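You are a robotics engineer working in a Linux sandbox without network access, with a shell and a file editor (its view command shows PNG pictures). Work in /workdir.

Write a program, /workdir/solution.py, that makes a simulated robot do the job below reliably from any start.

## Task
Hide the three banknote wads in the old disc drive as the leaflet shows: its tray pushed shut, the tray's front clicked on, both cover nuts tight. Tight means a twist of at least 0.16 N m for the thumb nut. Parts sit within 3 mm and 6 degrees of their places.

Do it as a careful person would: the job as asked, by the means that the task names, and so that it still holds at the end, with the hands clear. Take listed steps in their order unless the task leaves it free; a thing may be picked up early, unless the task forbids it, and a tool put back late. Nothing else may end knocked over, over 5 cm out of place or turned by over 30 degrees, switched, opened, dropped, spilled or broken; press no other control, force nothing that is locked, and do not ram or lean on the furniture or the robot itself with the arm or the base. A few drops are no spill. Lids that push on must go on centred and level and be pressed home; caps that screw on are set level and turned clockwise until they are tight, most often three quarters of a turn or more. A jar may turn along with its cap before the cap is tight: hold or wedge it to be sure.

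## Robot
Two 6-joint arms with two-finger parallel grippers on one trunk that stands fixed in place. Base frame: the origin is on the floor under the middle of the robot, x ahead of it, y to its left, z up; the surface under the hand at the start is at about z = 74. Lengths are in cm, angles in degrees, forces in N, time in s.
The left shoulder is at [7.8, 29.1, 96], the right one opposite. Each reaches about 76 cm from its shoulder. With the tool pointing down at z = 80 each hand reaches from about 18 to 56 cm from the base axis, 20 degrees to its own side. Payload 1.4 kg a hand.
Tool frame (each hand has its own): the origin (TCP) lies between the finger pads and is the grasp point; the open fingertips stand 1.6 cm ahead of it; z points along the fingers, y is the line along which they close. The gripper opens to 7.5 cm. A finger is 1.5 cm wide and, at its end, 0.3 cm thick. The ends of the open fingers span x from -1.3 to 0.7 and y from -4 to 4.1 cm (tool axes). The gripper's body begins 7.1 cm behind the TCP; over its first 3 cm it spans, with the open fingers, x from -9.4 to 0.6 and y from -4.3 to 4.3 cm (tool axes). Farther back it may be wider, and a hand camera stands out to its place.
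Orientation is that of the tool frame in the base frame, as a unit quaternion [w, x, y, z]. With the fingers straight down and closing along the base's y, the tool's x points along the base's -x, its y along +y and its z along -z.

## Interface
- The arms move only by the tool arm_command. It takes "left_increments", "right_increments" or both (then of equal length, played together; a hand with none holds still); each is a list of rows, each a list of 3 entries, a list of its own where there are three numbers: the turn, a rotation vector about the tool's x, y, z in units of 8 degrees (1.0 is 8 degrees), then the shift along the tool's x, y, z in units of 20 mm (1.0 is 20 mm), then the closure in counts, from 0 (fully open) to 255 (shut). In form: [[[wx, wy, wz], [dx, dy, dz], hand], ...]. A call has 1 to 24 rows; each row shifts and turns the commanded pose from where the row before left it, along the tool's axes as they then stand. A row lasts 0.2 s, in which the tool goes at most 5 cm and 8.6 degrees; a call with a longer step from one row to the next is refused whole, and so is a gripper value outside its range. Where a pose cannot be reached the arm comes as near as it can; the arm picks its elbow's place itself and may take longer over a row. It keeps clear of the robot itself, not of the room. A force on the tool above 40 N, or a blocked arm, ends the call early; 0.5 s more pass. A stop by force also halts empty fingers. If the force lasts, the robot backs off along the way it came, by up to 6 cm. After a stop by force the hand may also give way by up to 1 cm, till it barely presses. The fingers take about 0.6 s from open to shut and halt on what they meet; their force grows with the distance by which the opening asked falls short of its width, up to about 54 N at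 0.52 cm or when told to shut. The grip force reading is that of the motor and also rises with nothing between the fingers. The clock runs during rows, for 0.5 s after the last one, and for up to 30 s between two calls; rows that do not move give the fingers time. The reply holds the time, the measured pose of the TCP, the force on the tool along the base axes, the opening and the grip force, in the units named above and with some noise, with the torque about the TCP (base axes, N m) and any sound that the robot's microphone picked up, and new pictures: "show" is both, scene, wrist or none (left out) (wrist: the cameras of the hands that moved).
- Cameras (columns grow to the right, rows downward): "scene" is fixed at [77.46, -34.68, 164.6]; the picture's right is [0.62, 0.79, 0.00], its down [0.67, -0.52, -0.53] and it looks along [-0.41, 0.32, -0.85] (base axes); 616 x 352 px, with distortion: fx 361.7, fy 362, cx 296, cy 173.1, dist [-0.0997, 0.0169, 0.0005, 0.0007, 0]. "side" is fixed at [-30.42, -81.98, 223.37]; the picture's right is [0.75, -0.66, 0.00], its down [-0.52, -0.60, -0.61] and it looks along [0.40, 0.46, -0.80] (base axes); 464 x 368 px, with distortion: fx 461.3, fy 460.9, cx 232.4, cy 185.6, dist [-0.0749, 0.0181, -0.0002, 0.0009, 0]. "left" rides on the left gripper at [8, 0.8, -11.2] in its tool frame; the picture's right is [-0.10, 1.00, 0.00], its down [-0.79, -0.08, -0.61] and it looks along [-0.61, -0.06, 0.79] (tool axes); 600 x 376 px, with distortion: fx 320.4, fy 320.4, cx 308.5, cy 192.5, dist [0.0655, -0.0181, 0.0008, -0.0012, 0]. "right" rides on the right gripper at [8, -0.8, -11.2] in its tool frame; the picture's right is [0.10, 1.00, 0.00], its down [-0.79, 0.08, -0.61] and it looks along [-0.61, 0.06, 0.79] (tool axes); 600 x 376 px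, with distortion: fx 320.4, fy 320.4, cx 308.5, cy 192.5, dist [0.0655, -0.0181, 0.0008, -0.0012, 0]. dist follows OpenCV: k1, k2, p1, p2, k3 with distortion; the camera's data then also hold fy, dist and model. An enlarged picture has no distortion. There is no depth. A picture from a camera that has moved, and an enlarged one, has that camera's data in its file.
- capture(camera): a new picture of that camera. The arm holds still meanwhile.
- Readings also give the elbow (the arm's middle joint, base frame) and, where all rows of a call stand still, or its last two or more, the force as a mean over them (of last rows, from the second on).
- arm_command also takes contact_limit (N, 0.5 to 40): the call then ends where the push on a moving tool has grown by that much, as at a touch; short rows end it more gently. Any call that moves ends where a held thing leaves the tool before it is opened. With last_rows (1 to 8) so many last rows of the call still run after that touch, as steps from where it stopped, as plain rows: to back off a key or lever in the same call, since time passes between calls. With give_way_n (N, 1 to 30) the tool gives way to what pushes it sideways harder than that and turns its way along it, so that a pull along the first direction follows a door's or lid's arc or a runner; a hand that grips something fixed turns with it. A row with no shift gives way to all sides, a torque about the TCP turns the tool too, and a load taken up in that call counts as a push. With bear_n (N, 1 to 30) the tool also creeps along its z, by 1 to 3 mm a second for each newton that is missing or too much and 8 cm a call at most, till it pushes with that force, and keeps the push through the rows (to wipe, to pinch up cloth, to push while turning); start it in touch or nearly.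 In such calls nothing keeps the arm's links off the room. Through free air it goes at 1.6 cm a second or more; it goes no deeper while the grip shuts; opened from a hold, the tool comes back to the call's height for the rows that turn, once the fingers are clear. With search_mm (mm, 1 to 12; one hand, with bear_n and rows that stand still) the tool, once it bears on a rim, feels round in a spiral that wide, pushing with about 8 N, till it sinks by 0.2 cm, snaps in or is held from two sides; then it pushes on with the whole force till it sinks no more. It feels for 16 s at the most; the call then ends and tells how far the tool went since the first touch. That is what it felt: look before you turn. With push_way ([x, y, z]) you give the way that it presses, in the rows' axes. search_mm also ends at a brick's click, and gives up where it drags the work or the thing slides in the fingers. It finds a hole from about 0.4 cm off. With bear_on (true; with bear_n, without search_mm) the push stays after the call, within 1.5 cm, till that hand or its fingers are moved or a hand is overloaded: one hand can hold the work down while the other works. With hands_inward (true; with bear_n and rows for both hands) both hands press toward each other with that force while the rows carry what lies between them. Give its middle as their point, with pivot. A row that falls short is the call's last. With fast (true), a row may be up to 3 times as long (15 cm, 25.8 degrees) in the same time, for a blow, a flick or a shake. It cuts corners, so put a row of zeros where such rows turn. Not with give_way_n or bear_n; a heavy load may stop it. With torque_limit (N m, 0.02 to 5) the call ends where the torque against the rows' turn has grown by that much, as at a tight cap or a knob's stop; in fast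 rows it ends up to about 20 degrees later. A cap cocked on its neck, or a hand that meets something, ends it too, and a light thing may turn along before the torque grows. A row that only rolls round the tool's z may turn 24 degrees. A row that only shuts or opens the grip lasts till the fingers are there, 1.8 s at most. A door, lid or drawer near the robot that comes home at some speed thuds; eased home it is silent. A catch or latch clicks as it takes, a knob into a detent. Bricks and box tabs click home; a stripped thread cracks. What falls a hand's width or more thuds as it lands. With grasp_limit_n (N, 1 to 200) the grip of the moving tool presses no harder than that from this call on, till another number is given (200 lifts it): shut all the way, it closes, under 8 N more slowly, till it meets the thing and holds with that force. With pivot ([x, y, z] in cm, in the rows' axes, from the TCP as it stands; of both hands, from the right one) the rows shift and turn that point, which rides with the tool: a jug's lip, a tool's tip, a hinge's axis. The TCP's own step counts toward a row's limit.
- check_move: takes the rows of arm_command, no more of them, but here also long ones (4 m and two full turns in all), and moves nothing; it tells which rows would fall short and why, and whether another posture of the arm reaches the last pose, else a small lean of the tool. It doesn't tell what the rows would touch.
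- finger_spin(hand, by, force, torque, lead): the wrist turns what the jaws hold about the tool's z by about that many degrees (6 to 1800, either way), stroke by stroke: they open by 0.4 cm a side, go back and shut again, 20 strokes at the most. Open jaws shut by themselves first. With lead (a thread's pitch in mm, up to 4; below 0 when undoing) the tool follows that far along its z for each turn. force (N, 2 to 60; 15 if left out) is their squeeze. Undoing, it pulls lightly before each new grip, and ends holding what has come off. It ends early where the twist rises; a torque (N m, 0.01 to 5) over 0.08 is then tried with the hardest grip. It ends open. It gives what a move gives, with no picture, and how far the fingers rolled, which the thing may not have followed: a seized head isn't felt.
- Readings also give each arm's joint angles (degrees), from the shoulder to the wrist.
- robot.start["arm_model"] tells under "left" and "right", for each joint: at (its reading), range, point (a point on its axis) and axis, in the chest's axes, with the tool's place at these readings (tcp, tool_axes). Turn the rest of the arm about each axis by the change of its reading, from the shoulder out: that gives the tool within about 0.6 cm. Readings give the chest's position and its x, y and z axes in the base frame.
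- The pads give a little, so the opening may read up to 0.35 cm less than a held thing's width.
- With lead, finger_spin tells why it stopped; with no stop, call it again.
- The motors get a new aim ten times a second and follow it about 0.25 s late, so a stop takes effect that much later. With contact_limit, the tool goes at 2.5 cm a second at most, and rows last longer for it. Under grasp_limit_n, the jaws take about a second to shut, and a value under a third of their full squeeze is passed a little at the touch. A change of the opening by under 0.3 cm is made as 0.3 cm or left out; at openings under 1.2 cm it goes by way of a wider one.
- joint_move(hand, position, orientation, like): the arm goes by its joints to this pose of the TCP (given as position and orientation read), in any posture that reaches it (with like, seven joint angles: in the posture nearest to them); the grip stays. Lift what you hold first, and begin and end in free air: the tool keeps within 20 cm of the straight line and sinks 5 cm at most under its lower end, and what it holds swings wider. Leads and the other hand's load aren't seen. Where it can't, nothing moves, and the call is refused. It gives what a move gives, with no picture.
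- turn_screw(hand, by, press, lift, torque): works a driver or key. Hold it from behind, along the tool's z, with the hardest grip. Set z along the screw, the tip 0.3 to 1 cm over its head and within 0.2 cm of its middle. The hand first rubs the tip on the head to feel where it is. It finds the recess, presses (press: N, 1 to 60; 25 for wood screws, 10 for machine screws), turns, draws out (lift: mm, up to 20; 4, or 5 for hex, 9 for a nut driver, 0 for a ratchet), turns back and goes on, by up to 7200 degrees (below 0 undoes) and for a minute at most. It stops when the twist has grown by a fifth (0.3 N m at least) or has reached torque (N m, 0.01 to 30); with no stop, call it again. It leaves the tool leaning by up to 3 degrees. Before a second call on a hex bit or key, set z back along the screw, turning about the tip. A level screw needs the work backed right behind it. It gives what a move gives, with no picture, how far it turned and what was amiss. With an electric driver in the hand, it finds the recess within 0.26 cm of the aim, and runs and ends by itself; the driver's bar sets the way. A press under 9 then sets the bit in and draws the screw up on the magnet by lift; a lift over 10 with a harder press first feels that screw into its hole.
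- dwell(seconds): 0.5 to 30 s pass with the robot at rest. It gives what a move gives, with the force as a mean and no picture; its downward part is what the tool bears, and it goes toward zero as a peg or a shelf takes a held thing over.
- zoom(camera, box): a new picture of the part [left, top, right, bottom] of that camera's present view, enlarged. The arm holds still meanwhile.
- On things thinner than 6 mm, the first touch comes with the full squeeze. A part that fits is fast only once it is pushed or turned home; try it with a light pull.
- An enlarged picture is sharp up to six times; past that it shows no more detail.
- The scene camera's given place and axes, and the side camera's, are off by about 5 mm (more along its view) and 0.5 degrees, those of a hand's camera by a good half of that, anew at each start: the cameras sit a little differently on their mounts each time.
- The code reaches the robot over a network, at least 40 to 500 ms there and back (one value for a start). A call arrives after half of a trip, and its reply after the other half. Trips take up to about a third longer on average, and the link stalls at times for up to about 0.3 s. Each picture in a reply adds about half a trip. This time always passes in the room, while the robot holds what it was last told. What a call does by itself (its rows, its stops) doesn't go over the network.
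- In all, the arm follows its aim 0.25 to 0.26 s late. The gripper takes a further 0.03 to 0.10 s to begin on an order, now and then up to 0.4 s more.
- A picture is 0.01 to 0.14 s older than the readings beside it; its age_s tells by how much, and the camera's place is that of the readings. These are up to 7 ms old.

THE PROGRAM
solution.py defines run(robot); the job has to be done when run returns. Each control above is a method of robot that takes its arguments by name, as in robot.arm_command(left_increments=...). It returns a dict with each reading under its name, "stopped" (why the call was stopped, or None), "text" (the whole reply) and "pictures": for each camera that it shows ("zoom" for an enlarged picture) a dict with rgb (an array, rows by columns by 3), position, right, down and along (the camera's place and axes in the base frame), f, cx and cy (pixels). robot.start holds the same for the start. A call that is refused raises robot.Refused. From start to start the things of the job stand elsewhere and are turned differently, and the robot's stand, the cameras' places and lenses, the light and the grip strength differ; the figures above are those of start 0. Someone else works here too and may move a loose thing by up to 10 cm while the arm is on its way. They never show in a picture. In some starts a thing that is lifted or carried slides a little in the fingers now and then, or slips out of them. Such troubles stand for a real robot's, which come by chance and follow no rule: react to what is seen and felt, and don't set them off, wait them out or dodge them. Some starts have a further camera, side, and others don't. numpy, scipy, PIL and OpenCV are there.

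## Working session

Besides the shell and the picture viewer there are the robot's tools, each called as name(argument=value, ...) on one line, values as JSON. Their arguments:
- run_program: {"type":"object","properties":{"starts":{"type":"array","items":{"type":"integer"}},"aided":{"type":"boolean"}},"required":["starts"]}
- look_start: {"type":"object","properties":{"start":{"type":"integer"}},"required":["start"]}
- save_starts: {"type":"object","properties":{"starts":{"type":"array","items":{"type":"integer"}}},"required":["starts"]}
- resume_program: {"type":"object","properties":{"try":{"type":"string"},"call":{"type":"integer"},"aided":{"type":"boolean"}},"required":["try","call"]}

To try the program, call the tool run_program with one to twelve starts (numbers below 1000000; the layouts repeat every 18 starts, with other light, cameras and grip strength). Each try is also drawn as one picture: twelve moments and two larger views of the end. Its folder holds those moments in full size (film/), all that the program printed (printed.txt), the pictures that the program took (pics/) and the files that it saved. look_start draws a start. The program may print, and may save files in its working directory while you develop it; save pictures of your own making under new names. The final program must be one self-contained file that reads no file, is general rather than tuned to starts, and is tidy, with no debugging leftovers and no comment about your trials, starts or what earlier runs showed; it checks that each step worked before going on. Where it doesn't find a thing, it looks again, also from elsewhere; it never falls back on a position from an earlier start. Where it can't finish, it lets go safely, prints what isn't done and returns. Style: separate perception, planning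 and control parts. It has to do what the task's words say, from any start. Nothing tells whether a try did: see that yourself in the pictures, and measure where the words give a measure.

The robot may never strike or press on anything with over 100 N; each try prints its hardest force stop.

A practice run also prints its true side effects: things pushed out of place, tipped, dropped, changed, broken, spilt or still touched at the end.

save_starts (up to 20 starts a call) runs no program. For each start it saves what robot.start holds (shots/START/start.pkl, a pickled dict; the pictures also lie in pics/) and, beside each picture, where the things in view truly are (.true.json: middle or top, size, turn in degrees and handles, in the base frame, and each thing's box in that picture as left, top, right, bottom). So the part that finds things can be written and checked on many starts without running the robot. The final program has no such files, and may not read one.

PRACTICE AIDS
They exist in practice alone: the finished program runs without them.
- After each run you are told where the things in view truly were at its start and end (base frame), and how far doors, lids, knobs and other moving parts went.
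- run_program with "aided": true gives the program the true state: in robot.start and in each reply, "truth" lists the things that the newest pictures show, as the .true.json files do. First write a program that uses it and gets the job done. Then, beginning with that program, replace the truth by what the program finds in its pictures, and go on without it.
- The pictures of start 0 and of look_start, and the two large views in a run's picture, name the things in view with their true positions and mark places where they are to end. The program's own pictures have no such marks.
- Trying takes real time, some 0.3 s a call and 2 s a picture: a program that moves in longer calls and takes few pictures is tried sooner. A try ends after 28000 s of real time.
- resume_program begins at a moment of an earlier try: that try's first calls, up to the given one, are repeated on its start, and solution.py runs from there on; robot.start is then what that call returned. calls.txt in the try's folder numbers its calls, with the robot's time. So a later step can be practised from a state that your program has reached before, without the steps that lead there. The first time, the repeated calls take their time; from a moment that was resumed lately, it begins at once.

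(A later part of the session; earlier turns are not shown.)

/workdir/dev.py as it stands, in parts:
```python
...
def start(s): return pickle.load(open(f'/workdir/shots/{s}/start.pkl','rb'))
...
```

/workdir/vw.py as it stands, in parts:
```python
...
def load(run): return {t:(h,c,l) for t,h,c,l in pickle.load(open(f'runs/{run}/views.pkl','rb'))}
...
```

```bash
cd /workdir && cat src/d_track.py src/e_filter.py
```

```text
# ======================================================================================================================
# Perception
# ======================================================================================================================

class Body:
    """A shape with a pose, in the world or (when held) in the hand. With a spread, a fit may move it."""

    def __init__(self, shape, place=None, spread=None, held=False):
        self.shape, self.spread, self.held = shape, spread, held
        self.pose = np.eye(4) if place is None else place
        self.match, self.seen, self.doubt = 0.0, 0.0, spread

    @property
    def evidence(self):
        return (self.match - 0.45) * self.seen

    def edges(self, view, scene):
        """The outline points that the view should show, with the colour step expected across each."""
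        to_camera = view.to_camera(self)
        points, strides, outs = self.shape.outline(inverse(to_camera)[:3, 3])
        local = apply(to_camera, points)
        shown = (local[:, 2] > 3) & view.shows(view.pixels(local))
        local, points, strides, outs = local[shown], points[shown], strides[shown], outs[shown]
        rays = unit(local)
        across = unit(np.cross(rays, strides @ to_camera[:3, :3].T))
        across *= np.sign((across * (outs @ to_camera[:3, :3].T)).sum(1, keepdims=True))
        probes = [rays + across * offset / view.focal[0] for offset in (-0.064, -1.3, 1.3)]
        depth, colour = view.cast(scene, unit(np.vstack(probes)))
        on_edge, inside, outside = colour.reshape(3, -1, 3)
        contrast = (outside - inside) / (outside + inside + 30)
        keep = abs(depth[:len(rays)] - np.linalg.norm(local, axis=1)) < 0.12
        keep &= (np.linalg.norm(contrast, axis=1) > 0.13) & (abs(on_edge - inside).sum(1) < 1)
        grey = contrast.mean(1, keepdims=True)
        coloured = np.linalg.norm(contrast - grey, axis=1, keepdims=True) > 0.7 * abs(grey)
        return Edges(self, points[keep], strides[keep], outs[keep], unit(contrast - 0.85 * grey * coloured)[keep])


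class Fingers(Body):
    """The two dark fingers, as the camera of their own hand sees them."""

    def __init__(self, opening, spread):
        super().__init__(None, None, spread, held=True)
        self.opening = opening

    def edges(self, view, scene):
        points, strides, outs = [], [], []
        for side in SIDES:
            outline = (FINGER_OUTLINE + (0, self.opening / 2, 0)) * (1, side, 1)
            for start, end in zip(outline, outline[1:]):
                count = max(1, int(np.linalg.norm(end - start) / 0.2))
                for share in (np.arange(count) + 0.5) / count:
                    points.append(start + (end - start) * share)
                    strides.append((end - start) / count * 2)
                    outs.append(side * unit(np.cross(points[-1] - view.mount[:3, 3], end - start)))
        return Edges(self, np.array(points), np.array(strides), np.array(outs), unit(np.ones((len(points), 3))))


class View:
    """One picture, freed of distortion, and the pose of what carries the camera."""

    def __init__(self, picture, carrier, mount=None):
        self.focal = np.array([picture["f"], picture.get("fy", picture["f"])])
        self.centre = np.array([picture["cx"], picture["cy"]])
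        self.rgb = picture["rgb"].astype(np.float32)
        self.usable = np.ones(self.rgb.shape[:2], np.uint8)
        if picture.get("dist") is not None:
            lens = np.array([[self.focal[0], 0, self.centre[0]], [0, self.focal[1], self.centre[1]], [0, 0, 1]])
            source = cv2.initUndistortRectifyMap(lens, np.array(picture["dist"]), None, lens,
                                                 self.usable.shape[::-1], cv2.CV_32FC1)
            self.rgb = cv2.remap(self.rgb, *source, cv2.INTER_CUBIC, borderMode=cv2.BORDER_REPLICATE)
            self.usable = cv2.erode(cv2.remap(self.usable, *source, cv2.INTER_NEAREST), np.ones((5, 5)))
        self.smooth = cv2.GaussianBlur(np.maximum(self.rgb, 0), (0, 0), 0.7)
        self.carrier, self.mount = carrier, np.eye(4) if mount is None else mount
        self.doubt, self.maps, self.smaller = None, None, {}

    @property
    def camera(self):
        return self.carrier @ self.mount

    def reduced(self, factor):
        """The same view with fewer pixels."""
        if factor <= 1:
            return self
        if factor not in self.smaller:
            height, width = np.array(self.usable.shape) // factor
            rgb, usable = (cv2.resize(image[:height * factor, :width * factor], (width, height),
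                                      interpolation=cv2.INTER_AREA) for image in (self.rgb, self.usable))
            (f, fy), (cx, cy) = self.focal / factor, (self.centre + 0.5) / factor - 0.5
            self.smaller[factor] = View({"rgb": rgb, "f": f, "fy": fy, "cx": cx, "cy": cy}, self.carrier, self.mount)
            self.smaller[factor].usable = usable
        self.smaller[factor].carrier = self.carrier
        return self.smaller[factor]

    def pixels(self, local):
        return np.clip(local[..., :2] / np.maximum(local[..., 2:], 1e-3), -3, 3) * self.focal + self.centre

    def to_camera(self, body):
        return inverse(self.mount if body.held else self.camera) @ body.pose

    def sample(self, pixels):
        return cv2.remap(self.smooth, pixels.astype(np.float32), None, cv2.INTER_LINEAR)

    def shows(self, pixels):
        column, row = np.round(pixels[..., 0]).astype(int), np.round(pixels[..., 1]).astype(int)
        height, width = self.usable.shape
        inside = (column > 1) & (column < width - 2) & (row > 1) & (row < height - 2)
        return inside & (self.usable[row * inside, column * inside] > 0)

    def share_shown(self, body):
        return self.shows(self.pixels(apply(self.to_camera(body), body.shape.points))).mean()

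    def hide(self, local, margin):
        """Marks the hull of these points (camera axes) as not usable."""
        hull = cv2.convexHull(np.round(self.pixels(local)).astype(np.int32))
        cv2.fillConvexPoly(self.usable, hull, 0)
        cv2.polylines(self.usable, [hull], True, 0, max(1, int(2 * margin * self.focal[0] / 320)))

    def hide_gripper(self, opening):
        back = inverse(self.mount)
        for side, k in itertools.product(SIDES, range(len(FINGER_SECTIONS) - 1)):
            self.hide(apply(back, finger_points(opening, side, FINGER_SECTIONS[k:k + 2, 0])), 2.5)
        self.hide(apply(back, grid((-9.4, 0.6), (-9, 9), (-5.8, -12))), 2.5)

    def cast(self, bodies, rays):
        depth, colour = np.full(len(rays), np.inf), np.tile(np.array(TABLE, float), (len(rays), 1))
        for body in bodies:
            back = inverse(self.to_camera(body))
            distance, found = body.shape.cast(back[:3, 3], rays @ back[:3, :3].T)
            nearer = distance < depth
            depth[nearer], colour[nearer] = distance[nearer], found[nearer]
        return depth, colour

    def colours(self, body, points, scene):
        """The colours at these points of a body, and which of the points can be seen."""
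        local = apply(self.to_camera(body), points)
        pixels = self.pixels(local)
        free = self.cast(scene, unit(local))[0] > np.linalg.norm(local, axis=1) - 0.15
        return self.sample(pixels[None])[0], self.shows(pixels) & free

    def scan(self, edges, shifts):
        """How well the edges fit, at a coarse scale, after each of these shifts (camera axes)."""
        self.maps = self.maps or EdgeMaps(self)
        total, weights = np.zeros(len(shifts), np.float32), 5.0
        for e in edges:
            _, normals, weight = e.in_picture(self)
            for k, point in enumerate(apply(self.to_camera(e.body), e.points)):
                total += self.maps.strength(self.pixels(point + shifts), normals[k], e.contrast[k]) * weight[k]
            weights += weight.sum()
        return total / weights


class EdgeMaps:
    """For each direction and colour step, how strong an edge lies near each place of a view."""

    CELL, UNSEEN = 3, 0.08

    def __init__(self, view):
        self.usable, self.maps = view.usable > 0, {}
        level = cv2.blur(view.smooth, (7, 7)) + 15
        self.slopes = [cv2.Sobel(view.smooth, cv2.CV_32F, *way) / 4 / level for way in ((1, 0), (0, 1))]

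    def strength(self, pixels, normal, contrast):
        key = (round(np.arctan2(normal[1], normal[0]) * 8 / np.pi) % 16, *np.round(contrast * 2.2))
        if key not in self.maps:
            gx, gy = (cv2.transform(slope, np.float32([unit(np.array(key[1:]))])) for slope in self.slopes)
            c, s = np.float32([np.cos(key[0] * np.pi / 8), np.sin(key[0] * np.pi / 8)])
            strength = np.maximum(gx * c + gy * s - 1.5 * abs(gy * c - gx * s) - 0.03, 0)
            strength = np.where(self.usable, strength / (strength + 0.12), np.float32(self.UNSEEN))
            strength = cv2.blur(cv2.dilate(strength, np.ones((self.CELL, self.CELL))), (self.CELL, self.CELL))
            self.maps[key] = np.pad(strength[1::self.CELL, 1::self.CELL], 1, constant_values=self.UNSEEN)
        coarse = self.maps[key]
        cells = np.clip((pixels + 0.5) / self.CELL + 1, 0, np.subtract(coarse.shape[::-1], 1)).astype(int)
        return coarse[cells[:, 1], cells[:, 0]]


class Edges:
    """Outline points of a body, each with the stride to the next, the way out and the colour step that way."""

    def __init__(self, body, points, strides, outs, contrast):
        self.body, self.points, self.strides, self.outs, self.contrast = body, points, strides, outs, contrast

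    def thinned(self, count):
        keep = slice(None, None, len(self.points) // count + 1)
        return Edges(self.body, self.points[keep], self.strides[keep] * keep.step, self.outs[keep], self.contrast[keep])

    def in_picture(self, view):
        """Pixels, outward normals and weights of the points."""
        to_camera = view.to_camera(self.body)
        pixels = view.pixels(apply(to_camera, self.points))
        along = (view.pixels(apply(to_camera, self.points + self.strides * 0.1)) - pixels) * 10
        normals = unit(along[:, ::-1] * (1, -1))
        out = view.pixels(apply(to_camera, self.points + self.outs * 0.01)) - pixels
        normals *= np.where((out * normals).sum(1, keepdims=True) < 0, -1, 1)
        return pixels, normals, np.minimum(1.0, np.linalg.norm(along, axis=1) / 6)

    def search(self, view, reach):
        """Finds the edge across each point. Returns the found pixels, the normals and a weight for each."""
        pixels, normals, weights = self.in_picture(view)
        if not len(pixels):
            return pixels, normals, weights
        span = np.arange(-int(2 * reach) - 3, int(2 * reach) + 4)
        line = pixels[:, None] + normals[:, None] * span[:, None]
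        sideways = normals[:, None, ::-1] * (1.2, -1.2)
        profile = sum(view.sample(line + sideways * k) for k in (-1, 0, 1)) / 3
        level = cv2.blur(profile, (9, 1), borderType=cv2.BORDER_REPLICATE)[:, 1:-1] + 15
        slope = (profile[:, 2:] - profile[:, :-2]) * view.shows(line)[:, 1:-1, None]
        sharp = (slope * self.contrast[:, None]).sum(2)
        strength = (slope / level * self.contrast[:, None]).sum(2)[:, 1:-1]
        left, middle, right = sharp[:, :-2], sharp[:, 1:-1], sharp[:, 2:]
        peak = (middle >= left) & (middle > right) & (strength > 0.05) & (middle > 4)
        score = peak * strength / (strength * peak + 0.25) * np.exp(-0.5 * (span[2:-2] / reach) ** 2)
        best = (np.arange(len(pixels)), score.argmax(1))
        offset = span[2:-2][best[1]] + (right - left)[best] / np.maximum(2 * (2 * middle - left - right)[best], 1e-6)
        found = peak[best] * np.minimum(1.0, strength[best] / 0.2)
        return pixels + normals * (offset * peak[best])[:, None], normals, weights * found


def track(view, bodies, carrier_spread, reaches=(8, 5, 3, 2, 1.5), others=(), expected=None):
    """Fits the camera's carrier and all movable bodies to the edges in a view; others only hide things.

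    expected holds the poses that the spreads refer to, carrier first, if the fit is to begin elsewhere.
    """
    scene = [body for body in (*bodies, *others) if body.shape is not None]
    movable = [body for body in bodies if body.spread is not None]
    expected = expected or [view.carrier] + [body.pose for body in movable]
    weights = [np.linalg.inv(s) for s in [carrier_spread] + [body.spread for body in movable]]
    size = 6 * len(expected)
    for number, reach in enumerate(reaches):
        if number % 2 == 0:
            edges = [body.edges(view, scene) for body in bodies]
        found = [e.search(view, reach) for e in edges]
        for softness in (1.0, 0.6, 0.4):
            H, g = np.zeros((size, size)), np.zeros(size)
            for k, now in enumerate([view.carrier] + [body.pose for body in movable]):
                H[6 * k:6 * k + 6, 6 * k:6 * k + 6] = weights[k]
                g[6 * k:6 * k + 6] = weights[k] @ twist_between(now, expected[k])
            for e, (targets, normals, weight) in zip(edges, found):
                to_camera = view.to_camera(e.body)
                local = apply(to_camera, e.points)
                miss = ((targets - view.pixels(local)) * normals).sum(1)
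                pull = normals * view.focal / local[:, 2:]
                pull = np.c_[pull, -(pull * local[:, :2]).sum(1) / local[:, 2]]
                in_camera = np.c_[pull, np.radians(np.cross(local, pull))]
                J = np.zeros((len(miss), size))
                if not e.body.held:
                    J[:, :6] = -in_camera @ adjoint(inverse(view.mount))
                if e.body.spread is not None:
                    k = 6 * movable.index(e.body) + 6
                    J[:, k:k + 6] = in_camera @ adjoint(to_camera)
                weight = weight / (1 + (miss / (reach * softness)) ** 2) ** 2 / (1.0 + 0.4 * reach) ** 2
                H += J.T @ (J * weight[:, None])
                g += J.T @ (miss * weight)
            step = np.linalg.solve(H, g)
            view.carrier = moved(view.carrier, step[:6])
            for k, body in enumerate(movable, 1):
                body.pose = moved(body.pose, step[6 * k:6 * k + 6])
    doubt = np.linalg.inv(H)
    view.doubt = doubt[:6, :6]
    for k, body in enumerate(movable, 1):
        body.doubt = doubt[6 * k:6 * k + 6, 6 * k:6 * k + 6]
    for e, (targets, normals, weight) in zip(edges, found):
        pixels, _, full = e.in_picture(view)
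        close = np.exp(-0.5 * (((targets - pixels) * normals).sum(1) / (0.6 + view.focal[0] / 800)) ** 2)
        e.body.seen = full.sum()
        e.body.match = (weight * close).sum() / (full.sum() + 2)
    return overall_match(bodies)


def overall_match(bodies):
    return sum(body.match * body.seen for body in bodies) / (sum(body.seen for body in bodies) + 5)


def peaks(scores, places, count, apart):
    """Indices of the best scores whose places lie apart from each other."""
    found, scores = [], np.array(scores, float)
    while len(found) < count and scores.max() > 0:
        found.append(scores.argmax())
        scores[np.linalg.norm(places - places[found[-1]], axis=1) < apart] = 0
    return found


def register(view, bodies, carrier_spread, reach, turns, others=(), heights=(-0.6, 0.6), coarse=1, tries=4):
    """Like track, for a camera whose pose is only roughly known: searches over turns and shifts first."""
    prior, places = view.carrier, [body.pose for body in bodies]
    expected = [prior] + [body.pose for body in bodies if body.spread is not None]
    small = view.reduced(coarse)
    edges = [body.edges(small, [*bodies, *others]) for body in bodies if not body.held]
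    points = np.vstack([apply(e.body.pose, e.points) for e in edges])
    if len(points) < 10:
        return 0.0
    middle = np.median(points, axis=0)
    step = 3 * np.linalg.norm(middle - view.camera[:3, 3]) / small.focal[0]
    shifts = grid(steps(reach, step), steps(reach, step), heights)
    guesses = []
    for angle in turns:
        small.carrier = pose(middle, turn(z=angle)) @ pose(-middle) @ prior
        scores = small.scan(edges, -shifts @ small.camera[:3, :3])
        guesses += [(scores[k], shifted(small.carrier, shifts[k])) for k in peaks(scores, shifts[:, :2], 2, 2.5 * step)]

    def fit(on, guess, reaches):
        on.carrier = guess
        for body, place in zip(bodies, places):
            body.pose = place
        return track(on, bodies, carrier_spread, reaches, others, expected), on.carrier

    fits = [fit(small, guess, (7, 5, 3, 2)) for _, guess in sorted(guesses, key=lambda g: -g[0])[:tries]]
    return fit(view, max(fits, key=lambda f: f[0])[1], (5, 3, 2, 1.5))[0]


def camera_pose(picture):
    axes = np.c_[picture["right"], picture["down"], picture["along"]]
    return pose(picture["position"], Rotation.from_matrix(axes).as_matrix())


def find_mount(picture, mount, opening):
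    """The camera's true place on the hand, from where it sees the fingers, and how well they match."""
    view = View(picture, np.eye(4), mount)
    fingers = Fingers(opening, spread(0.5, 0.35))
    shifts = grid(steps(1.1, 0.1), steps(1.1, 0.1), steps(1.4, 0.2))
    scores = view.scan([fingers.edges(view, [])], shifts)
    fits = []
    for k in peaks(scores, shifts, 3, 0.35):
        fingers.pose = pose(mount[:3, :3] @ shifts[k])
        match = track(view, [fingers], spread(1, 1), (5, 3, 2, 1.5), expected=[view.carrier, np.eye(4)])
        fits.append((inverse(fingers.pose) @ mount, match))
    return max(fits, key=lambda f: f[1])


class PoseFilter:
    """Learns from the pictures where a hand truly is, given what its motors read.

    The state holds the base's place in the world, a twist at the tool, and for each joint an offset, a gain,
    a sag under weight, a play, and a leftover that is forgotten as the arm moves on.
    """

    SPREAD = np.concatenate([(1.2, 1.2, 0.2, 0.1, 0.1, 1.0), (0.08, 0.08, 0.08, 0.25, 0.25, 0.25),
                             (1.5, 2, 2, 2.5, 2.5, 2.5), [0.7] * 6, (0.01, 0.15, 0.25, 0.5, 0.5, 0.5),
                             [0.12] * 6, (0.12, 0.12, 0.15, 0.25, 0.25, 0.25)])
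    USUAL = np.array([0.0, 45, 80, 50, 90, 0])
    MEMORY = 40.0
    NOISE = spread(0.015, 0.06)

    def __init__(self, kinematics, base):
        self.kinematics, self.base = kinematics, base
        self.state, self.doubt = np.zeros(len(self.SPREAD)), np.diag(self.SPREAD ** 2)
        self.last = self.USUAL

    def _terms(self, joints, lean):
        kept = np.exp(-np.linalg.norm(joints - self.last, axis=-1, keepdims=True) / self.MEMORY)
        terms = (1.0, (joints - self.USUAL) / 57, self.kinematics.weight_torques(joints), lean, kept)
        return np.stack(np.broadcast_arrays(*terms), -2)

    def _errors(self, joints, lean):
        return (self._terms(joints, lean) * self.state[12:].reshape(-1, 6)).sum(-2)

    def tool(self, joints, lean=0.0):
        """The tool's true pose in the world. lean tells which way each joint last moved."""
        in_base = self.kinematics.forward(joints + self._errors(joints, lean))
        return moved(self.base, self.state[:6]) @ in_base @ moved(np.eye(4), self.state[6:12])

    def joints(self, tool, lean=0.0):
        """The readings at which the tool truly has this pose."""
        in_base = inverse(moved(self.base, self.state[:6])) @ tool @ inverse(moved(np.eye(4), self.state[6:12]))
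        true = self.kinematics.solve(in_base)
        return true - self._errors(true - self._errors(true, lean), lean)

    def expect(self, joints, lean):
        """Moves the filter on to this posture. Returns the tool's pose and its covariance."""
        kept = np.r_[np.ones(len(self.state) - 6), self._terms(joints, lean)[-1]]
        self.state = self.state * kept
        self.doubt = self.doubt * np.outer(kept, kept) + np.diag((1 - kept ** 2) * self.SPREAD ** 2)
        self.last = joints
        true = joints + self._errors(joints, lean)
        J = self.kinematics.jacobian(true)
        self.H = np.hstack([adjoint(inverse(self.kinematics.forward(true))), np.eye(6),
                            *(J * term for term in self._terms(joints, lean))])
        self.expected = self.tool(joints, lean), self.H @ self.doubt @ self.H.T + self.NOISE
        return self.expected

    def learn(self, tool, doubt):
        """Takes in the pose and covariance that a picture made of the expected ones."""
        expected, prior = self.expected
        gain = self.doubt @ self.H.T @ np.linalg.inv(prior)
        self.state = self.state + gain @ twist_between(expected, tool)
        self.doubt = self.doubt - gain @ (prior - doubt) @ gain.T
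```

```bash
cd /workdir && cat src/f_find.py dev.py t_find.py t_reg.py vw.py lib0.py plot.py
```

```text
UPRIGHT = pose((0, 0, 0.76))
FACE_UP = pose((0, 0, 0.6), turn(y=-90))
FACE_DOWN = pose((0, 0, 0.61), turn(y=90))
UPSIDE_DOWN = pose((0, 0, 0.76), turn(y=180))
FLAT = np.eye(4)


class Part:
    """A loose part: what it looks like, where it belongs, and what is known of where it is."""

    def __init__(self, name, shape, goal, rests=(FLAT,), symmetry=180):
        self.name, self.shape, self.goal, self.rests, self.symmetry = name, shape, goal, rests, symmetry
        self.radius = np.linalg.norm(shape.points[:, :2], axis=1).max()
        self.pose, self.doubt, self.holder, self.fitted = None, None, None, False

    def body(self, slack=None):
        return Body(self.shape, self.pose, None if slack is None else self.doubt + slack, self.holder is not None)

    def lying_spread(self, place, shift, lift, tilt, yaw):
        """The covariance, along the part's axes, of a part that lies on a level surface."""
        A = adjoint(pose(R=place[:3, :3].T))
        return A @ spread((shift, shift, lift), (tilt, tilt, yaw if self.symmetry else 0.1)) @ A.T


class Scene:
    """The board, the drive with its tray, and the loose parts."""

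    def __init__(self, parts):
        self.parts, self.tray_out = parts, TRAY_TRAVEL

    def fixed(self):
        tray = pose((0, -self.tray_out, 0))
        return [Body(BOARD), Body(DRIVE), Body(TRAY, tray), Body(TRAY_BED, tray)]

    def lying(self, but=None):
        return [part for part in self.parts if part is not but and part.pose is not None and part.holder is None]

    def solids(self, but=None):
        return self.fixed() + [part.body() for part in self.lying(but)]

    def near(self, points, margin, but):
        """The solids that come within margin of the box round these points."""
        low, high = points.min(0) - margin, points.max(0) + margin
        outlines = ((body, apply(body.pose, body.shape.points)[:, :len(low)]) for body in self.solids(but))
        return [body for body, outline in outlines if (outline.min(0) < high).all() and (outline.max(0) > low).all()]

    def clearance(self, points, but=None):
        """Least distance from these points to the table or anything on it, up to 2 cm."""
        return min(2.0, points[:, 2].min() + BOARD_THICKNESS,
                   *(body.shape.distance(apply(inverse(body.pose), points)).min() for body in self.near(points, 2, but)))

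    def surface(self, places, but=None):
        """Height of what lies uppermost at each of these places (x, y)."""
        heights, eye = np.full(len(places), -BOARD_THICKNESS), np.r_[np.mean(places, axis=0), 2000]
        rays = unit(np.c_[places, np.zeros(len(places))] - eye)
        for body in self.near(places, 0.5, but):
            back = inverse(body.pose)
            depth = body.shape.cast(apply(back, eye), rays @ back[:3, :3].T)[0]
            heights = np.maximum(heights, eye[2] + depth * rays[:, 2])
        return heights


def locate_board(picture, scene):
    """The world's pose in the robot's base frame, from the fixed camera, and how well it matches."""
    camera, height = camera_pose(picture), TABLE_TOP + BOARD_THICKNESS
    view = View(picture, inverse(pose((47, 0, height))) @ camera)
    A = adjoint(inverse(view.carrier))
    doubt = A @ spread((25, 25, 0.1), (0.05, 0.05, 15)) @ A.T + spread(0.6, 0.5)
    match = register(view, scene.fixed(), doubt, 24, steps(15, 3), heights=(0,), tries=5)
    world, eye = camera @ inverse(view.carrier), camera[:3, 3]
    middle = eye + (world[:3, 3] - eye) * (height - eye[2]) / (world[2, 3] - eye[2])
    return flat_pose(*middle, yaw_of(world)), match


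def yellowness(view, body, scene):
    """Above zero if a wad's top is yellowish rather than green, with the board's blue as the measure of the light."""
    own, own_seen = view.colours(body, grid(steps(2.7, 0.3), steps(2.1, 0.3), body.shape.high[:1, 2]), [body])
    places = grid(np.arange(*BOARD_X, 1.3)[1:-1], np.arange(*BOARD_Y, 1.3)[1:-1], [0])
    board, board_seen = view.colours(Body(BOARD), places, [*scene.solids(), body])
    if own_seen.sum() < 30 or board_seen.sum() < 20:
        return 0.0
    red, green, blue = np.log(np.median(own[own_seen], axis=0) / np.median(board[board_seen], axis=0))
    return red - green + 0.4 * (blue - green) - 0.07


def numerals_side(view, body):
    """Above zero if a wad's dark numerals lie on its -x side, as in the leaflet."""
    (near, near_seen), (far, far_seen) = (
        view.colours(body, grid(side * np.arange(1.3, 2.3, 0.1), steps(1.9, 0.1), body.shape.high[:1, 2]), [body])
        for side in SIDES)
    seen = near_seen & far_seen
    return np.log(far[seen, 0].mean() / near[seen, 0].mean()) if seen.sum() > 100 else 0.0


def candidates(view, part, scene, centre, reach, highest):
    """Likely places of a part within reach of centre, from a coarse scan of the view."""
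    found, tile = [], 14.0
    for middle in centre + grid(*(steps(max(0.0, r - tile / 2), tile) for r in np.broadcast_to(reach, 2))):
        local = apply(inverse(view.camera), np.c_[middle + grid(steps(5, 2.5), steps(5, 2.5)), np.zeros(25)])
        shown = (local[:, 2] > 3) & view.shows(view.pixels(local))
        if shown.sum() < 2:
            continue
        seen_at, distance = apply(view.camera, local[shown]).mean(0), np.linalg.norm(local[shown], axis=1).mean()
        small = view.reduced(int(np.ceil(part.radius * view.focal[0] / distance / 45)))
        step = 2.5 * distance / small.focal[0]
        places = middle + grid(steps(tile / 2, step), steps(tile / 2, step))
        places = np.c_[places, scene.surface(places, part)]
        places = places[places[:, 2] < highest]
        for yaw in np.arange(0, min(180, part.symmetry + 1), 9) if len(places) else ():
            body = Body(part.shape, flat_pose(*seen_at, yaw) @ part.rests[0])
            edges = body.edges(small, [body, Body(GROUND)]).thinned(50)
            scores = small.scan([edges], (places - seen_at) @ view.camera[:3, :3])
            found += [(scores[k], flat_pose(*places[k], yaw)) for k in peaks(scores, places, 2, part.radius)]
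    if not found:
        return []
    apart = np.array([np.r_[place[:2, 3], part.radius / 2 * np.cos(np.radians(2 * yaw_of(place) + (0, 90)))]
                      for _, place in found])
    return [found[k][1] for k in peaks([score for score, _ in found], apart, 6, 0.5 * part.radius)]


def fit_part(view, part, scene, place, shift=1.0):
    """Fits a part that lies near this pose, with the camera held fixed."""
    body = Body(part.shape, place, part.lying_spread(place, shift, 0.35, 1.5, 8 * shift))
    track(view, [body], spread(1e-3, 1e-3), (7, 5, 3, 2, 1.5), scene.solids(part))
    return body


def fit_any_way_up(view, part, scene, place):
    """Fits of a part at this place in each of the ways it can lie, the best first."""
    yaws = (0, 180) if part.symmetry > 180 else (0,)
    fits = [fit_part(view, part, scene, place @ flat_pose(0, 0, 0, yaw) @ rest) for rest in part.rests for yaw in yaws]
    return sorted(fits, key=lambda body: -body.evidence)


def search(view, part, scene, centre, reach, highest=0.1):
    """The best fit of a part within reach of centre, on a surface no higher than highest, or None."""
    fits = []
    for place in candidates(view, part, scene, centre, reach, highest):
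        body = fit_part(view, part, scene, place @ part.rests[0])
        if body.match > 0.35 and len(part.rests) * part.symmetry > 180:
            body = fit_any_way_up(view, part, scene, flat_pose(*body.pose[:2, 3], place[2, 3], yaw_of(body.pose)))[0]
        if body.match < 0.6 or view.share_shown(body) < 0.45:
            continue
        if scene.clearance(apply(body.pose, part.shape.points), part) < -0.45:
            continue
        if part.shape in (THICK_WAD, SLIM_WAD):
            if yellowness(view, body, scene) * (1 if part.shape is SLIM_WAD else -1) <= 0:
                continue
            if numerals_side(view, body) < 0:
                body = fit_part(view, part, scene, body.pose @ flat_pose(0, 0, 0, 180))
        fits.append(body)
    return max(fits, key=lambda body: body.evidence, default=None)

import glob,pickle,time,json,sys
for _f in sorted(glob.glob('/workdir/src/*.py')): exec(compile(open(_f).read(),_f,'exec'))
from vw import sheet,bright
np.set_printoptions(suppress=True,precision=2,linewidth=220)
def start(s): return pickle.load(open(f'/workdir/shots/{s}/start.pkl','rb'))
def read_pose(r,h):
    q=r[h+'_orientation'];return pose(r[h+'_position'],Rotation.from_quat([*q[1:],q[0]]).as_matrix())
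def overlay(view,bodies,others=(),s=1,mask=True):
    im=(255*(np.clip(view.rgb,0,255)/255)**.6)
    if mask: im[view.usable==0]*=np.array([1,.8,.8])
    im=cv2.resize(im.astype(np.uint8),None,fx=s,fy=s,interpolation=cv2.INTER_CUBIC)
    scene=[b for b in (*bodies,*others) if b.shape is not None]
    for b in bodies:
        e=b.edges(view,scene)
        px,n,w=e.in_picture(view);t,_,f=e.search(view,1.5)
        for a,b_,c,ww in zip(px,t,f,w):
            ok=c>.3*ww and np.linalg.norm(a-b_)<1.2
            cv2.circle(im,tuple(np.round(((a+.5)*s-.5)*8).astype(int)),7,(0,255,0) if ok else (255,0,0),-1,cv2.LINE_AA,3)
    return im
def truth(s):
    T={}
    for f in glob.glob(f'/workdir/shots/{s}/pics/*.true.json'):
        for t in json.load(open(f))['things']: T[(t['name'],tuple(t['centre']))]=t
    return list(T.values())
from dev import *
SV=pickle.load(open('startviews.pkl','rb'))
STAND=pose((0,0,.68))
def parts():
    return [Part('cover',COVER,None,symmetry=360),Part('card',CARD,None,(STAND,FLAT)),Part('green',THICK_WAD,None),Part('green',THICK_WAD,None),Part('slim',SLIM_WAD,None,(STAND,FLAT)),Part('front',FRONT,None,(UPRIGHT,FACE_UP,FACE_DOWN,UPSIDE_DOWN),360),Part('nut',NUT,None,symmetry=0),Part('nut',NUT,None,symmetry=0)]
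for s in map(int,sys.argv[1:]):
    st=start(s);T=truth(s);O=np.r_[[x for x in T if x['name']=='old disc drive'][0]['centre'][:2],74.8]
    V=[];S=Scene(parts());t=time.time();o=[]
    for h in ('left','right'):
        v=View(st['pictures'][h],*SV[s,h]);v.hide_gripper(7.49);V.append(v)
    for p in S.parts:
        F=[b for v in V for b in [search(v,p,S,np.array([-3.5,-3]),(20,42))] if b]
        if not F:o.append(p.name+' NONE');continue
        b=max(F,key=lambda b:b.evidence);p.pose,p.doubt=b.pose,b.doubt
        k=min(T,key=lambda x:np.linalg.norm(np.array(x['centre'][:2])-O[:2]-b.pose[:2,3]));d=b.pose[:3,3]-np.r_[np.array(k['centre'][:2])-O[:2],0]
        x=f"{p.name}{'' if p.name in k['name'] and np.hypot(*d[:2])<1 else ' WRONG '+str(b.pose[:3,3].round())} {b.match:.2f}/{b.seen:.0f} {np.hypot(*d[:2]):.1f} z{d[2]:.1f}"
        if p.name!='nut':x+=f" y{wrap(yaw_of(b.pose)-k.get('yaw',0)-90):.0f}"
        if p.name=='front':x+=f" t{tilt_of(b.pose):.0f}/{k['tilt']}"
        o.append(x)
    print(s,round(time.time()-t),' | '.join(o),flush=True)
from dev import *
def fixed(): return [Body(BOARD),Body(DRIVE),Body(TRAY,pose((0,-12.5,0))),Body(TRAY_BED,pose((0,-12.5,0)))]
def locate(pic):
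    cam=camera_pose(pic);guess=pose((47,0,74.8))
    v=View(pic,inverse(guess)@cam)
    A=adjoint(inverse(v.carrier));S=A@spread((25,25,.1),(.05,.05,15))@A.T+spread(.6,.5)
    B=fixed();m=register(v,B,S,24,steps(15,3),heights=(0,),tries=5)
    W=cam@inverse(v.carrier);eye=cam[:3,3];p=eye+(W[:3,3]-eye)*(74.8-eye[2])/(W[2,3]-eye[2])
    return flat_pose(*p,yaw_of(W)),m,v,B
ims=[];out={}
for s in range(18):
    st=start(s);t=time.time()
    W,m,v,B=locate(st['pictures']['scene'])
    d=[x for x in truth(s) if x['name']=='old disc drive'][0]['centre']
    print(s,'scene',W[:2,3]-d[:2],round(yaw_of(W),1),round(m,2),round(time.time()-t,1))
    if s in (3,12,15):ims.append(overlay(v,B))
    for h in ('left','right'):
        t=time.time()
        K=Kinematics(st['arm_model'][h],pose(st['chest position'],np.transpose(st['chest axes'])))
        T=read_pose(st,h);q=K.solve(T);assert abs(twist_between(K.forward(q),T)).max()<.03,twist_between(K.forward(q),T)
        F=PoseFilter(K,inverse(W));c=st['pictures'][h]
        M,_=find_mount(c,inverse(T)@camera_pose(c),st[h+'_opening'])
        E,S=F.expect(q,0.);v=View(c,E,M);v.hide_gripper(st[h+'_opening']);B=fixed()
        m=register(v,B,S,7,steps(9,3),heights=(-2,0,2),coarse=2,tries=5)
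        F.learn(v.carrier,v.doubt)
        print('    ',h,round(m,2),twist_between(E,v.carrier),twist_between(F.tool(q),v.carrier),np.sqrt(np.diag(v.doubt)),round(time.time()-t,1),abs(q-np.array(st[h+'_joint angles'])[K.used]).max().round(2))
        out[s,h]=(v.carrier,M)
        if s in (3,12,15):ims.append(overlay(v,B))
pickle.dump(out,open('startviews.pkl','wb'))
sheet(ims,3)
import pickle,cv2,numpy as np
def load(run): return {t:(h,c,l) for t,h,c,l in pickle.load(open(f'runs/{run}/views.pkl','rb'))}
def sheet(ims,cols,out='v/a.png',names=None):
    w=max(i.shape[1] for i in ims);h=max(i.shape[0] for i in ims)
    rows=(len(ims)+cols-1)//cols
    M=np.zeros((rows*h,cols*w,3),np.uint8)
    for k,i in enumerate(ims):
        y,x=k//cols*h,k%cols*w
        M[y:y+i.shape[0],x:x+i.shape[1]]=i
        if names: cv2.putText(M,str(names[k]),(x+3,y+14),0,0.45,(255,255,0),1)
    cv2.imwrite(out,M[...,::-1])
def bright(im,g=0.6): return (255*(im/255.)**g).astype(np.uint8)
def proj(c,P):
    d=np.asarray(P,float)-c['position'];z=d@c['along'];x=d@c['right']/z;y=d@c['down']/z
    k=c.get('dist')
    if k is not None:
        r2=x*x+y*y;f=1+k[0]*r2+k[1]*r2*r2
        x,y=x*f+2*k[2]*x*y+k[3]*(r2+2*x*x),y*f+k[2]*(r2+2*y*y)+2*k[3]*x*y
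    return np.stack([x*c['f']+c['cx'],y*c.get('fy',c['f'])+c['cy']],-1)
def ortho(c,O,z,xr,yr,s=30,grid=True):
    xs=np.arange(xr[0],xr[1],1/s);ys=np.arange(yr[0],yr[1],1/s)
    X,Y=np.meshgrid(xs,ys,indexing='ij')
    uv=proj(c,np.stack([X,Y,X*0+z],-1)+O).astype(np.float32)
    im=cv2.remap(bright(c['rgb']),uv[...,0],uv[...,1],cv2.INTER_CUBIC)
    if grid:
        for x in range(int(xr[0]),int(xr[1])+1):
            for y in range(int(yr[0]),int(yr[1])+1):
                cv2.circle(im,(int((y-yr[0])*s),int((x-xr[0])*s)),1,(255,0,0) if (x%5 or y%5) else (255,255,0),-1)
        for x in range(int(xr[0]),int(xr[1])+1,2): cv2.putText(im,str(x),(0,int((x-xr[0])*s)+4),0,.4,(255,255,0))
        for y in range(int(yr[0]),int(yr[1])+1,2): cv2.putText(im,str(y),(int((y-yr[0])*s)-4,10),0,.4,(255,255,0))
    return im
import numpy as np
from scipy.spatial.transform import Rotation as Rot
np.set_printoptions(suppress=True,precision=2,linewidth=200)
def q2R(q): return Rot.from_quat([q[1],q[2],q[3],q[0]]).as_matrix()
def rv(v): return Rot.from_rotvec(np.radians(v)).as_matrix()
def logR(R): return np.degrees(Rot.from_matrix(R).as_rotvec())
DOWN=np.diag([-1.,1,-1])
class Kin:
    def __init__(s,start,h):
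        m=start['arm_model'][h];k=[0,1,3,4,5,6];c=np.array(start['chest position'])
        s.at=np.array(m['at'])[k];s.rng=np.array(m['range'])[k];s.pt=np.array(m['point'])[k]+c
        s.ax=np.array(m['axis'])[k];s.ax/=np.linalg.norm(s.ax,axis=1)[:,None]
        s.tcp=np.array(m['tcp'])+c;s.R0=Rot.from_matrix(np.array(m['tool_axes']).T).as_matrix()
    def fk(s,q):
        R=np.eye(3);t=np.zeros(3);A=[];P=[]
        Rs=Rot.from_rotvec(s.ax*np.radians(q-s.at)[:,None]).as_matrix()
        for i in range(6):
            A.append(R@s.ax[i]);P.append(R@s.pt[i]+t)
            t=R@(s.pt[i]-Rs[i]@s.pt[i])+t;R=R@Rs[i]
        return R@s.tcp+t,R@s.R0,np.array(A),np.array(P)
    def ik(s,p,R,q=None):
        q=s.at.copy() if q is None else q.copy()
        for it in range(60):
            p0,R0,A,P=s.fk(q)
            e=np.r_[p-p0,np.radians(logR(R@R0.T))*20]
            if np.linalg.norm(e)<0.01:break
            J=np.vstack([np.cross(A,p0-P).T,A.T*20])
            d=np.degrees(np.linalg.solve(J.T@J+np.eye(6)*1.0,J.T@e))
            q=q+d*min(1,20/abs(d).max());q[2]=max(q[2],15)
        return q,np.linalg.norm(e)
    def margin(s,q): return np.minimum(q-s.rng[:,0],s.rng[:,1]-q)
def rows_between(p0,R0,p1,R1,grip,step=2.5,ang=6):
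    dv=Rot.from_matrix(R0.T@R1).as_rotvec()
    n=int(max(1,np.ceil(np.linalg.norm(p1-p0)/step),np.ceil(np.degrees(np.linalg.norm(dv))/ang)))
    rows=[];R=R0
    for i in range(n):
        d=R.T@(p1-p0)/n
        rows.append([list(np.degrees(dv)/n/8),list(d/2),grip])
        R=R@Rot.from_rotvec(dv/n).as_matrix()
    return rows
class Arm:
    def __init__(s,robot,h):
        s.r=robot;s.h=h;s.last=robot.start;s.g=0;s.k=Kin(robot.start,h)
    @property
    def p(s): return np.array(s.last[s.h+'_position'])
    @property
    def R(s): return q2R(s.last[s.h+'_orientation'])
    @property
    def q(s): return np.array(s.last[s.h+'_joint angles'])[[0,1,3,4,5,6]]
    def rows(s,rows,**kw):
        for i in range(0,len(rows),24):
            s.last=s.r.arm_command(**{s.h+'_increments':rows[i:i+24]},**kw)
        return s.last
    def go(s,p,R=None,g=None,quiet=False,**kw):
        p=np.array(p,float);R=s.R if R is None else R
        if g is not None:s.g=g
        s.rows(rows_between(s.p,s.R,p,R,s.g),**kw)
        if not quiet: print(s.h,'cmd',p,'err',(s.p-p),logR(s.R@R.T),s.last['stopped'],s.last[s.h+'_contact_force'],s.q,[l for l in s.last['text'].split('\n') if 'reach' in l])
        return s.last
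import numpy as np,cv2
COL=[(255,0,0),(0,140,0),(0,0,255),(200,120,0),(160,0,160),(0,160,160),(0,0,0)]
def panel(series,title='',size=(420,260),dots=False):
    W,H=size;im=np.full((H,W,3),255,np.uint8)
    xs=np.concatenate([np.asarray(s[0],float) for s in series]);ys=np.concatenate([np.asarray(s[1],float) for s in series])
    x0,x1,y0,y1=xs.min(),xs.max()+1e-9,ys.min(),ys.max()+1e-9
    f=lambda x,y:np.c_[40+(np.asarray(x)-x0)/(x1-x0)*(W-50),H-20-(np.asarray(y)-y0)/(y1-y0)*(H-40)]
    if y0<0<y1: cv2.polylines(im,[f([x0,x1],[0,0]).astype(np.int32)],False,(200,200,200))
    for k,s in enumerate(series):
        p=f(s[0],s[1]).astype(np.int32)
        if not dots: cv2.polylines(im,[p],False,COL[k%7],1,cv2.LINE_AA)
        for q in p: cv2.circle(im,tuple(int(v) for v in q),2 if dots else 1,COL[k%7],-1)
    for t,o in ((f'{y1:.2f}',(0,22)),(f'{y0:.2f}',(0,H-20)),(f'{x0:.2f}',(35,H-5)),(f'{x1:.2f}',(W-45,H-5)),(title,(60,12))): cv2.putText(im,t,o,0,.4,(0,0,0))
    return im
```

View /workdir/start0/pics/000_scene.png

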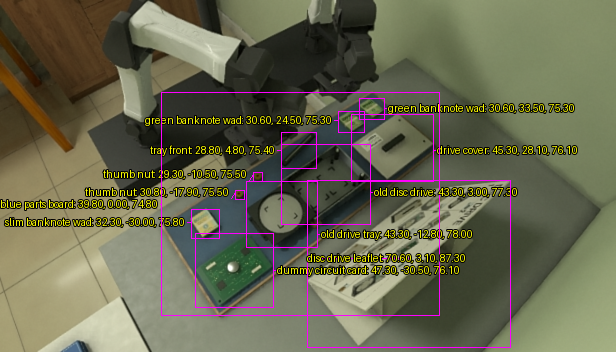

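View /workdir/start0/pics/000_right.png

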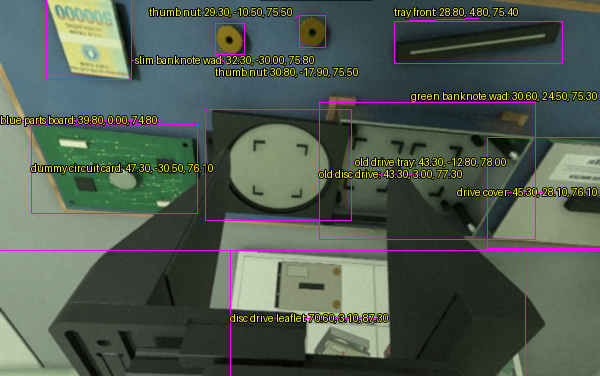

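```bash
cd /workdir && cat exp/sysid.py an1.py an3.py; ls runs/010_start0; head -30 runs/010_start0/calls.txt; python3 -c "
import pickle
s=pickle.load(open('shots/0/start.pkl','rb'))
for k,v in s.items():
    if k not in('pictures',): print(k,repr(v)[:600])
"
```

```text
import pickle
def Tof(k,q):
    p,R,_,_=k.fk(q);T=np.eye(4);T[:3,:3]=R;T[:3,3]=p;return T
def run(robot):
    rng=np.random.default_rng(0)
    A={h:Arm(robot,h) for h in ('left','right')}
    qc={h:A[h].k.ik(A[h].p,A[h].R)[0] for h in A}
    log=[]
    def goto(tq,n=None,hold=0):
        n=n or max(1,int(np.ceil(max(abs(tq[h]-qc[h]).max() for h in A)/2.5)))
        rows={}
        for h in A:
            Ts=[Tof(A[h].k,q) for q in np.linspace(qc[h],tq[h],n+1)]
            Ds=[np.linalg.inv(a)@b for a,b in zip(Ts,Ts[1:])]
            rows[h]=[[list(logR(D[:3,:3])/8),list(D[:3,3]/2),0] for D in Ds]+[[[0,0,0],[0,0,0],0]]*hold
            qc[h]=tq[h].copy()
        for i in range(0,n+hold,24):
            r=robot.arm_command(left_increments=rows['left'][i:i+24],right_increments=rows['right'][i:i+24])
        log.append(({h:qc[h].copy() for h in A},{k:v for k,v in r.items() if k!='pictures'},n,hold))
        return r
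    for (pl,pr,pitch) in (([38,20,86],[38,-20,86],0),([54,15,86],[54,-15,86],25)):
        R=rv([0,-pitch,0])@DOWN
        base={'left':A['left'].k.ik(np.array(pl,float),R)[0],'right':A['right'].k.ik(np.array(pr,float),R)[0]}
        r=goto(base);print(r['text'])
        goto(base,1,5)
        for off in np.r_[np.linspace(0,1.2,9)[1:],np.linspace(1.2,-1.2,17)[1:],np.linspace(-1.2,0,9)[1:]]:
            goto({h:base[h]+off*np.array([1,1,1,2,2,2]) for h in A})
        for i in range(45):
            goto({h:qc[h]+rng.normal(size=6)*rng.choice([.1,.3,.6,1.5],6)-.15*(qc[h]-base[h]) for h in A})
            if i%9==0: goto(qc,1,4)
    pickle.dump((log,{k:v for k,v in robot.start.items() if k!='pictures'}),open('log.pkl','wb'))
import pickle,numpy as np
from lib0 import *
from plot import *
from vw import sheet
def qest(k,r,h):
    q0=np.array(r[h+'_joint angles'])[[0,1,3,4,5,6]];p,R,A,P=k.fk(q0)
    Rm=q2R(r[h+'_orientation'])
    J=np.vstack([np.radians(np.cross(A,p-P)).T/.012,A.T/.04,np.eye(6)/.03])
    e=np.r_[(np.array(r[h+'_position'])-p)/.012,logR(Rm@R.T)/.04,np.zeros(6)]
    return q0+np.linalg.lstsq(J,e,rcond=None)[0]
if __name__=='__main__':
  ims=[]
  for s in (0,5):
    log,st=pickle.load(open(f'runs/010_start{s}/log.pkl','rb'))
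    for h in ('left','right'):
        k=Kin(st,h)
        C=np.array([l[0][h] for l in log]);Q=np.array([qest(k,l[1],h) for l in log])
        for j in range(6):
            ims.append(panel([(C[a:a+34,j]-C[a,j],Q[a:a+34,j]-C[a:a+34,j]) for a in (0,84)],f'{s} {h} J{j}',(310,240)))
  sheet(ims,6)
from an1 import *
ims=[]
for s in (0,12,5):
    log,st=pickle.load(open(f'runs/010_start{s}/log.pkl','rb'))
    for h in ('left','right'):
        k=Kin(st,h)
        C=np.array([l[0][h] for l in log]);Q=np.array([qest(k,l[1],h) for l in log]);T=[]
        for q,l in zip(Q,log):
            p,R,A,P=k.fk(q);T.append(np.cross(A,p-P)@l[1][h+'_contact_force']/100+A@l[1][h+'_wrist_torque'])
        T=np.array(T);L=np.radians(C-Q)
        for a in (slice(0,84),slice(84,168)):
            print(s,h,np.array([np.polyfit(L[a,j],T[a,j],1)[0] for j in range(6)]),np.array([np.corrcoef(L[a,j],T[a,j])[0,1] for j in range(6)]))
        if h=='left':
            for j in range(6): ims.append(panel([(np.degrees(L[:84,j]),T[:84,j]),(np.degrees(L[84:,j]),T[84:,j])],f'{s} {h} J{j}',(310,240),True))
sheet(ims,6)
calls.txt
film
film.png
log.pkl
pics
printed.txt
solution.py
1 2.4 s arm_command
2 4.1 s arm_command
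3 4.9 s arm_command
4 5.6 s arm_command
5 6.4 s arm_command
6 7.2 s arm_command
7 7.9 s arm_command
8 8.7 s arm_command
9 9.4 s arm_command
10 10.2 s arm_command
11 10.9 s arm_command
12 11.7 s arm_command
13 12.4 s arm_command
14 13.2 s arm_command
15 13.9 s arm_command
16 14.7 s arm_command
17 15.4 s arm_command
18 16.3 s arm_command
19 17.1 s arm_command
20 17.8 s arm_command
21 18.6 s arm_command
22 19.4 s arm_command
23 20.2 s arm_command
24 20.9 s arm_command
25 21.8 s arm_command
26 22.5 s arm_command
27 23.3 s arm_command
28 24.0 s arm_command
29 24.8 s arm_command
30 25.5 s arm_command
stopped None
text 'time_s: 0.0\nleft_position: [29.86, 14.84, 97.16]\nleft_orientation: [0.001, 0.001, 1.0, -0.005]\nleft_contact_force: [1.4, 0.6, 0.2]\nleft_wrist_torque: [0.0, 0.0, 0.02]\nleft_opening: 7.49\nleft_grip_force: 0.1\nleft_joint angles: [28.0, 10.3, 0.0, 95.3, 74.1, 89.5, 27.9]\nleft_elbow: [11.9, 26.8, 122.0]\nright_position: [31.38, -11.03, 97.13]\nright_orientation: [-0.001, -0.001, 1.0, 0.005]\nright_contact_force: [-0.5, -0.2, 0.1]\nright_wrist_torque: [0.02, 0.02, 0.01]\nright_opening: 7.49\nright_grip_force: 0.0\nright_joint angles: [32.3, 17.6, 0.0, 86.1, 76.0, 89.5, 32.2]\nright_elbow: [
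time_s 0.0
left_position [29.86, 14.84, 97.16]
left_orientation [0.001, 0.001, 1.0, -0.005]
left_contact_force [1.4, 0.6, 0.2]
left_wrist_torque [0.0, 0.0, 0.02]
left_opening 7.49
left_grip_force 0.1
left_joint angles [28.0, 10.3, 0.0, 95.3, 74.1, 89.5, 27.9]
left_elbow [11.9, 26.8, 122.0]
right_position [31.38, -11.03, 97.13]
right_orientation [-0.001, -0.001, 1.0, 0.005]
right_contact_force [-0.5, -0.2, 0.1]
right_wrist_torque [0.02, 0.02, 0.01]
right_opening 7.49
right_grip_force 0.0
right_joint angles [32.3, 17.6, 0.0, 86.1, 76.0, 89.5, 32.2]
right_elbow [14.49, -24.71, 121.2]
chest position [0.01, -0.01, 96.01]
chest axes [[1.0, 0.0, 0.0], [0.0, 1.0, 0.0], [0.0, 0.0, 1.0]]
arm_model {'left': {'at': [28.02, 10.3, 0.0, 95.26, 74.12, 89.54, 27.87], 'range': [[-148.0, 173.0], [-88.0, 118.0], [0.0, 0.0], [2.0, 175.0], [-88.0, 88.0], [2.0, 178.0], [-118.0, 118.0]], 'point': [[6.0, 30.0, -4.09], [7.76, 29.06, 0.0], [7.76, 29.06, 0.0], [11.93, 26.84, 25.97], [34.19, 15.0, 25.18], [37.71, 13.12, 17.8], [34.23, 14.94, 14.25]], 'axis': [[0.0, 0.0, -1.0], [0.4698, 0.8828, 0.0], [0.0, 0.0, 0.0], [0.4698, 0.8828, 0.0], [0.4698, 0.8828, 0.0], [0.8828, -0.4698, 0.0055], [-0.001, 0.0097, 1.0]], 'slides': [False, False, False, False, False, False, False], 'tcp': [29.84, 14.83, 1.15], 'tool
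```

```bash
cd /workdir && OMP_NUM_THREADS=1 python3 an3.py && cp v/a.png v/b.png && OMP_NUM_THREADS=1 python3 an1.py
```

```text
0 left [-10.31  -4.86 -48.07 -21.72  -3.47  -2.68] [-0.25 -0.2  -0.58 -0.34 -0.21 -0.4 ]
0 left [-22.7  -12.23 -29.84 -16.39   1.78  -3.8 ] [-0.39 -0.33 -0.29 -0.17  0.13 -0.44]
0 right [-20.01  -6.42 -19.53 -16.56  -1.35  -2.77] [-0.35 -0.26 -0.21 -0.27 -0.09 -0.43]
0 right [-20.18  -6.82 -34.47   1.37   0.03  -2.07] [-0.3  -0.23 -0.34  0.01  0.   -0.21]
12 left [-19.43  -6.42 -54.9  -15.36   2.97  -3.75] [-0.39 -0.19 -0.6  -0.22  0.17 -0.5 ]
12 left [-17.82  -9.39 -65.22 -17.05   3.45  -4.08] [-0.28 -0.24 -0.54 -0.15  0.22 -0.51]
12 right [-21.74  -7.41 -26.7  -15.56  -0.35  -2.77] [-0.47 -0.23 -0.31 -0.28 -0.02 -0.37]
12 right [-23.09  -4.   -38.09  -5.73   1.17  -2.85] [-0.38 -0.12 -0.32 -0.06  0.09 -0.32]
5 left [-18.72  -1.15 -33.05 -30.41   0.57  -4.53] [-0.36 -0.04 -0.38 -0.4   0.04 -0.55]
5 left [-20.69  -9.9  -45.01 -17.79   0.04  -2.24] [-0.27 -0.27 -0.38 -0.2   0.   -0.24]
5 right [-17.52  -3.99 -20.52  -0.81  -1.33  -3.09] [-0.4  -0.14 -0.29 -0.01 -0.1  -0.47]
5 right [-20.77 -13.03 -15.04 -37.61   2.08  -2.7 ] [-0.33 -0.3  -0.12 -0.46  0.16 -0.4 ]
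```

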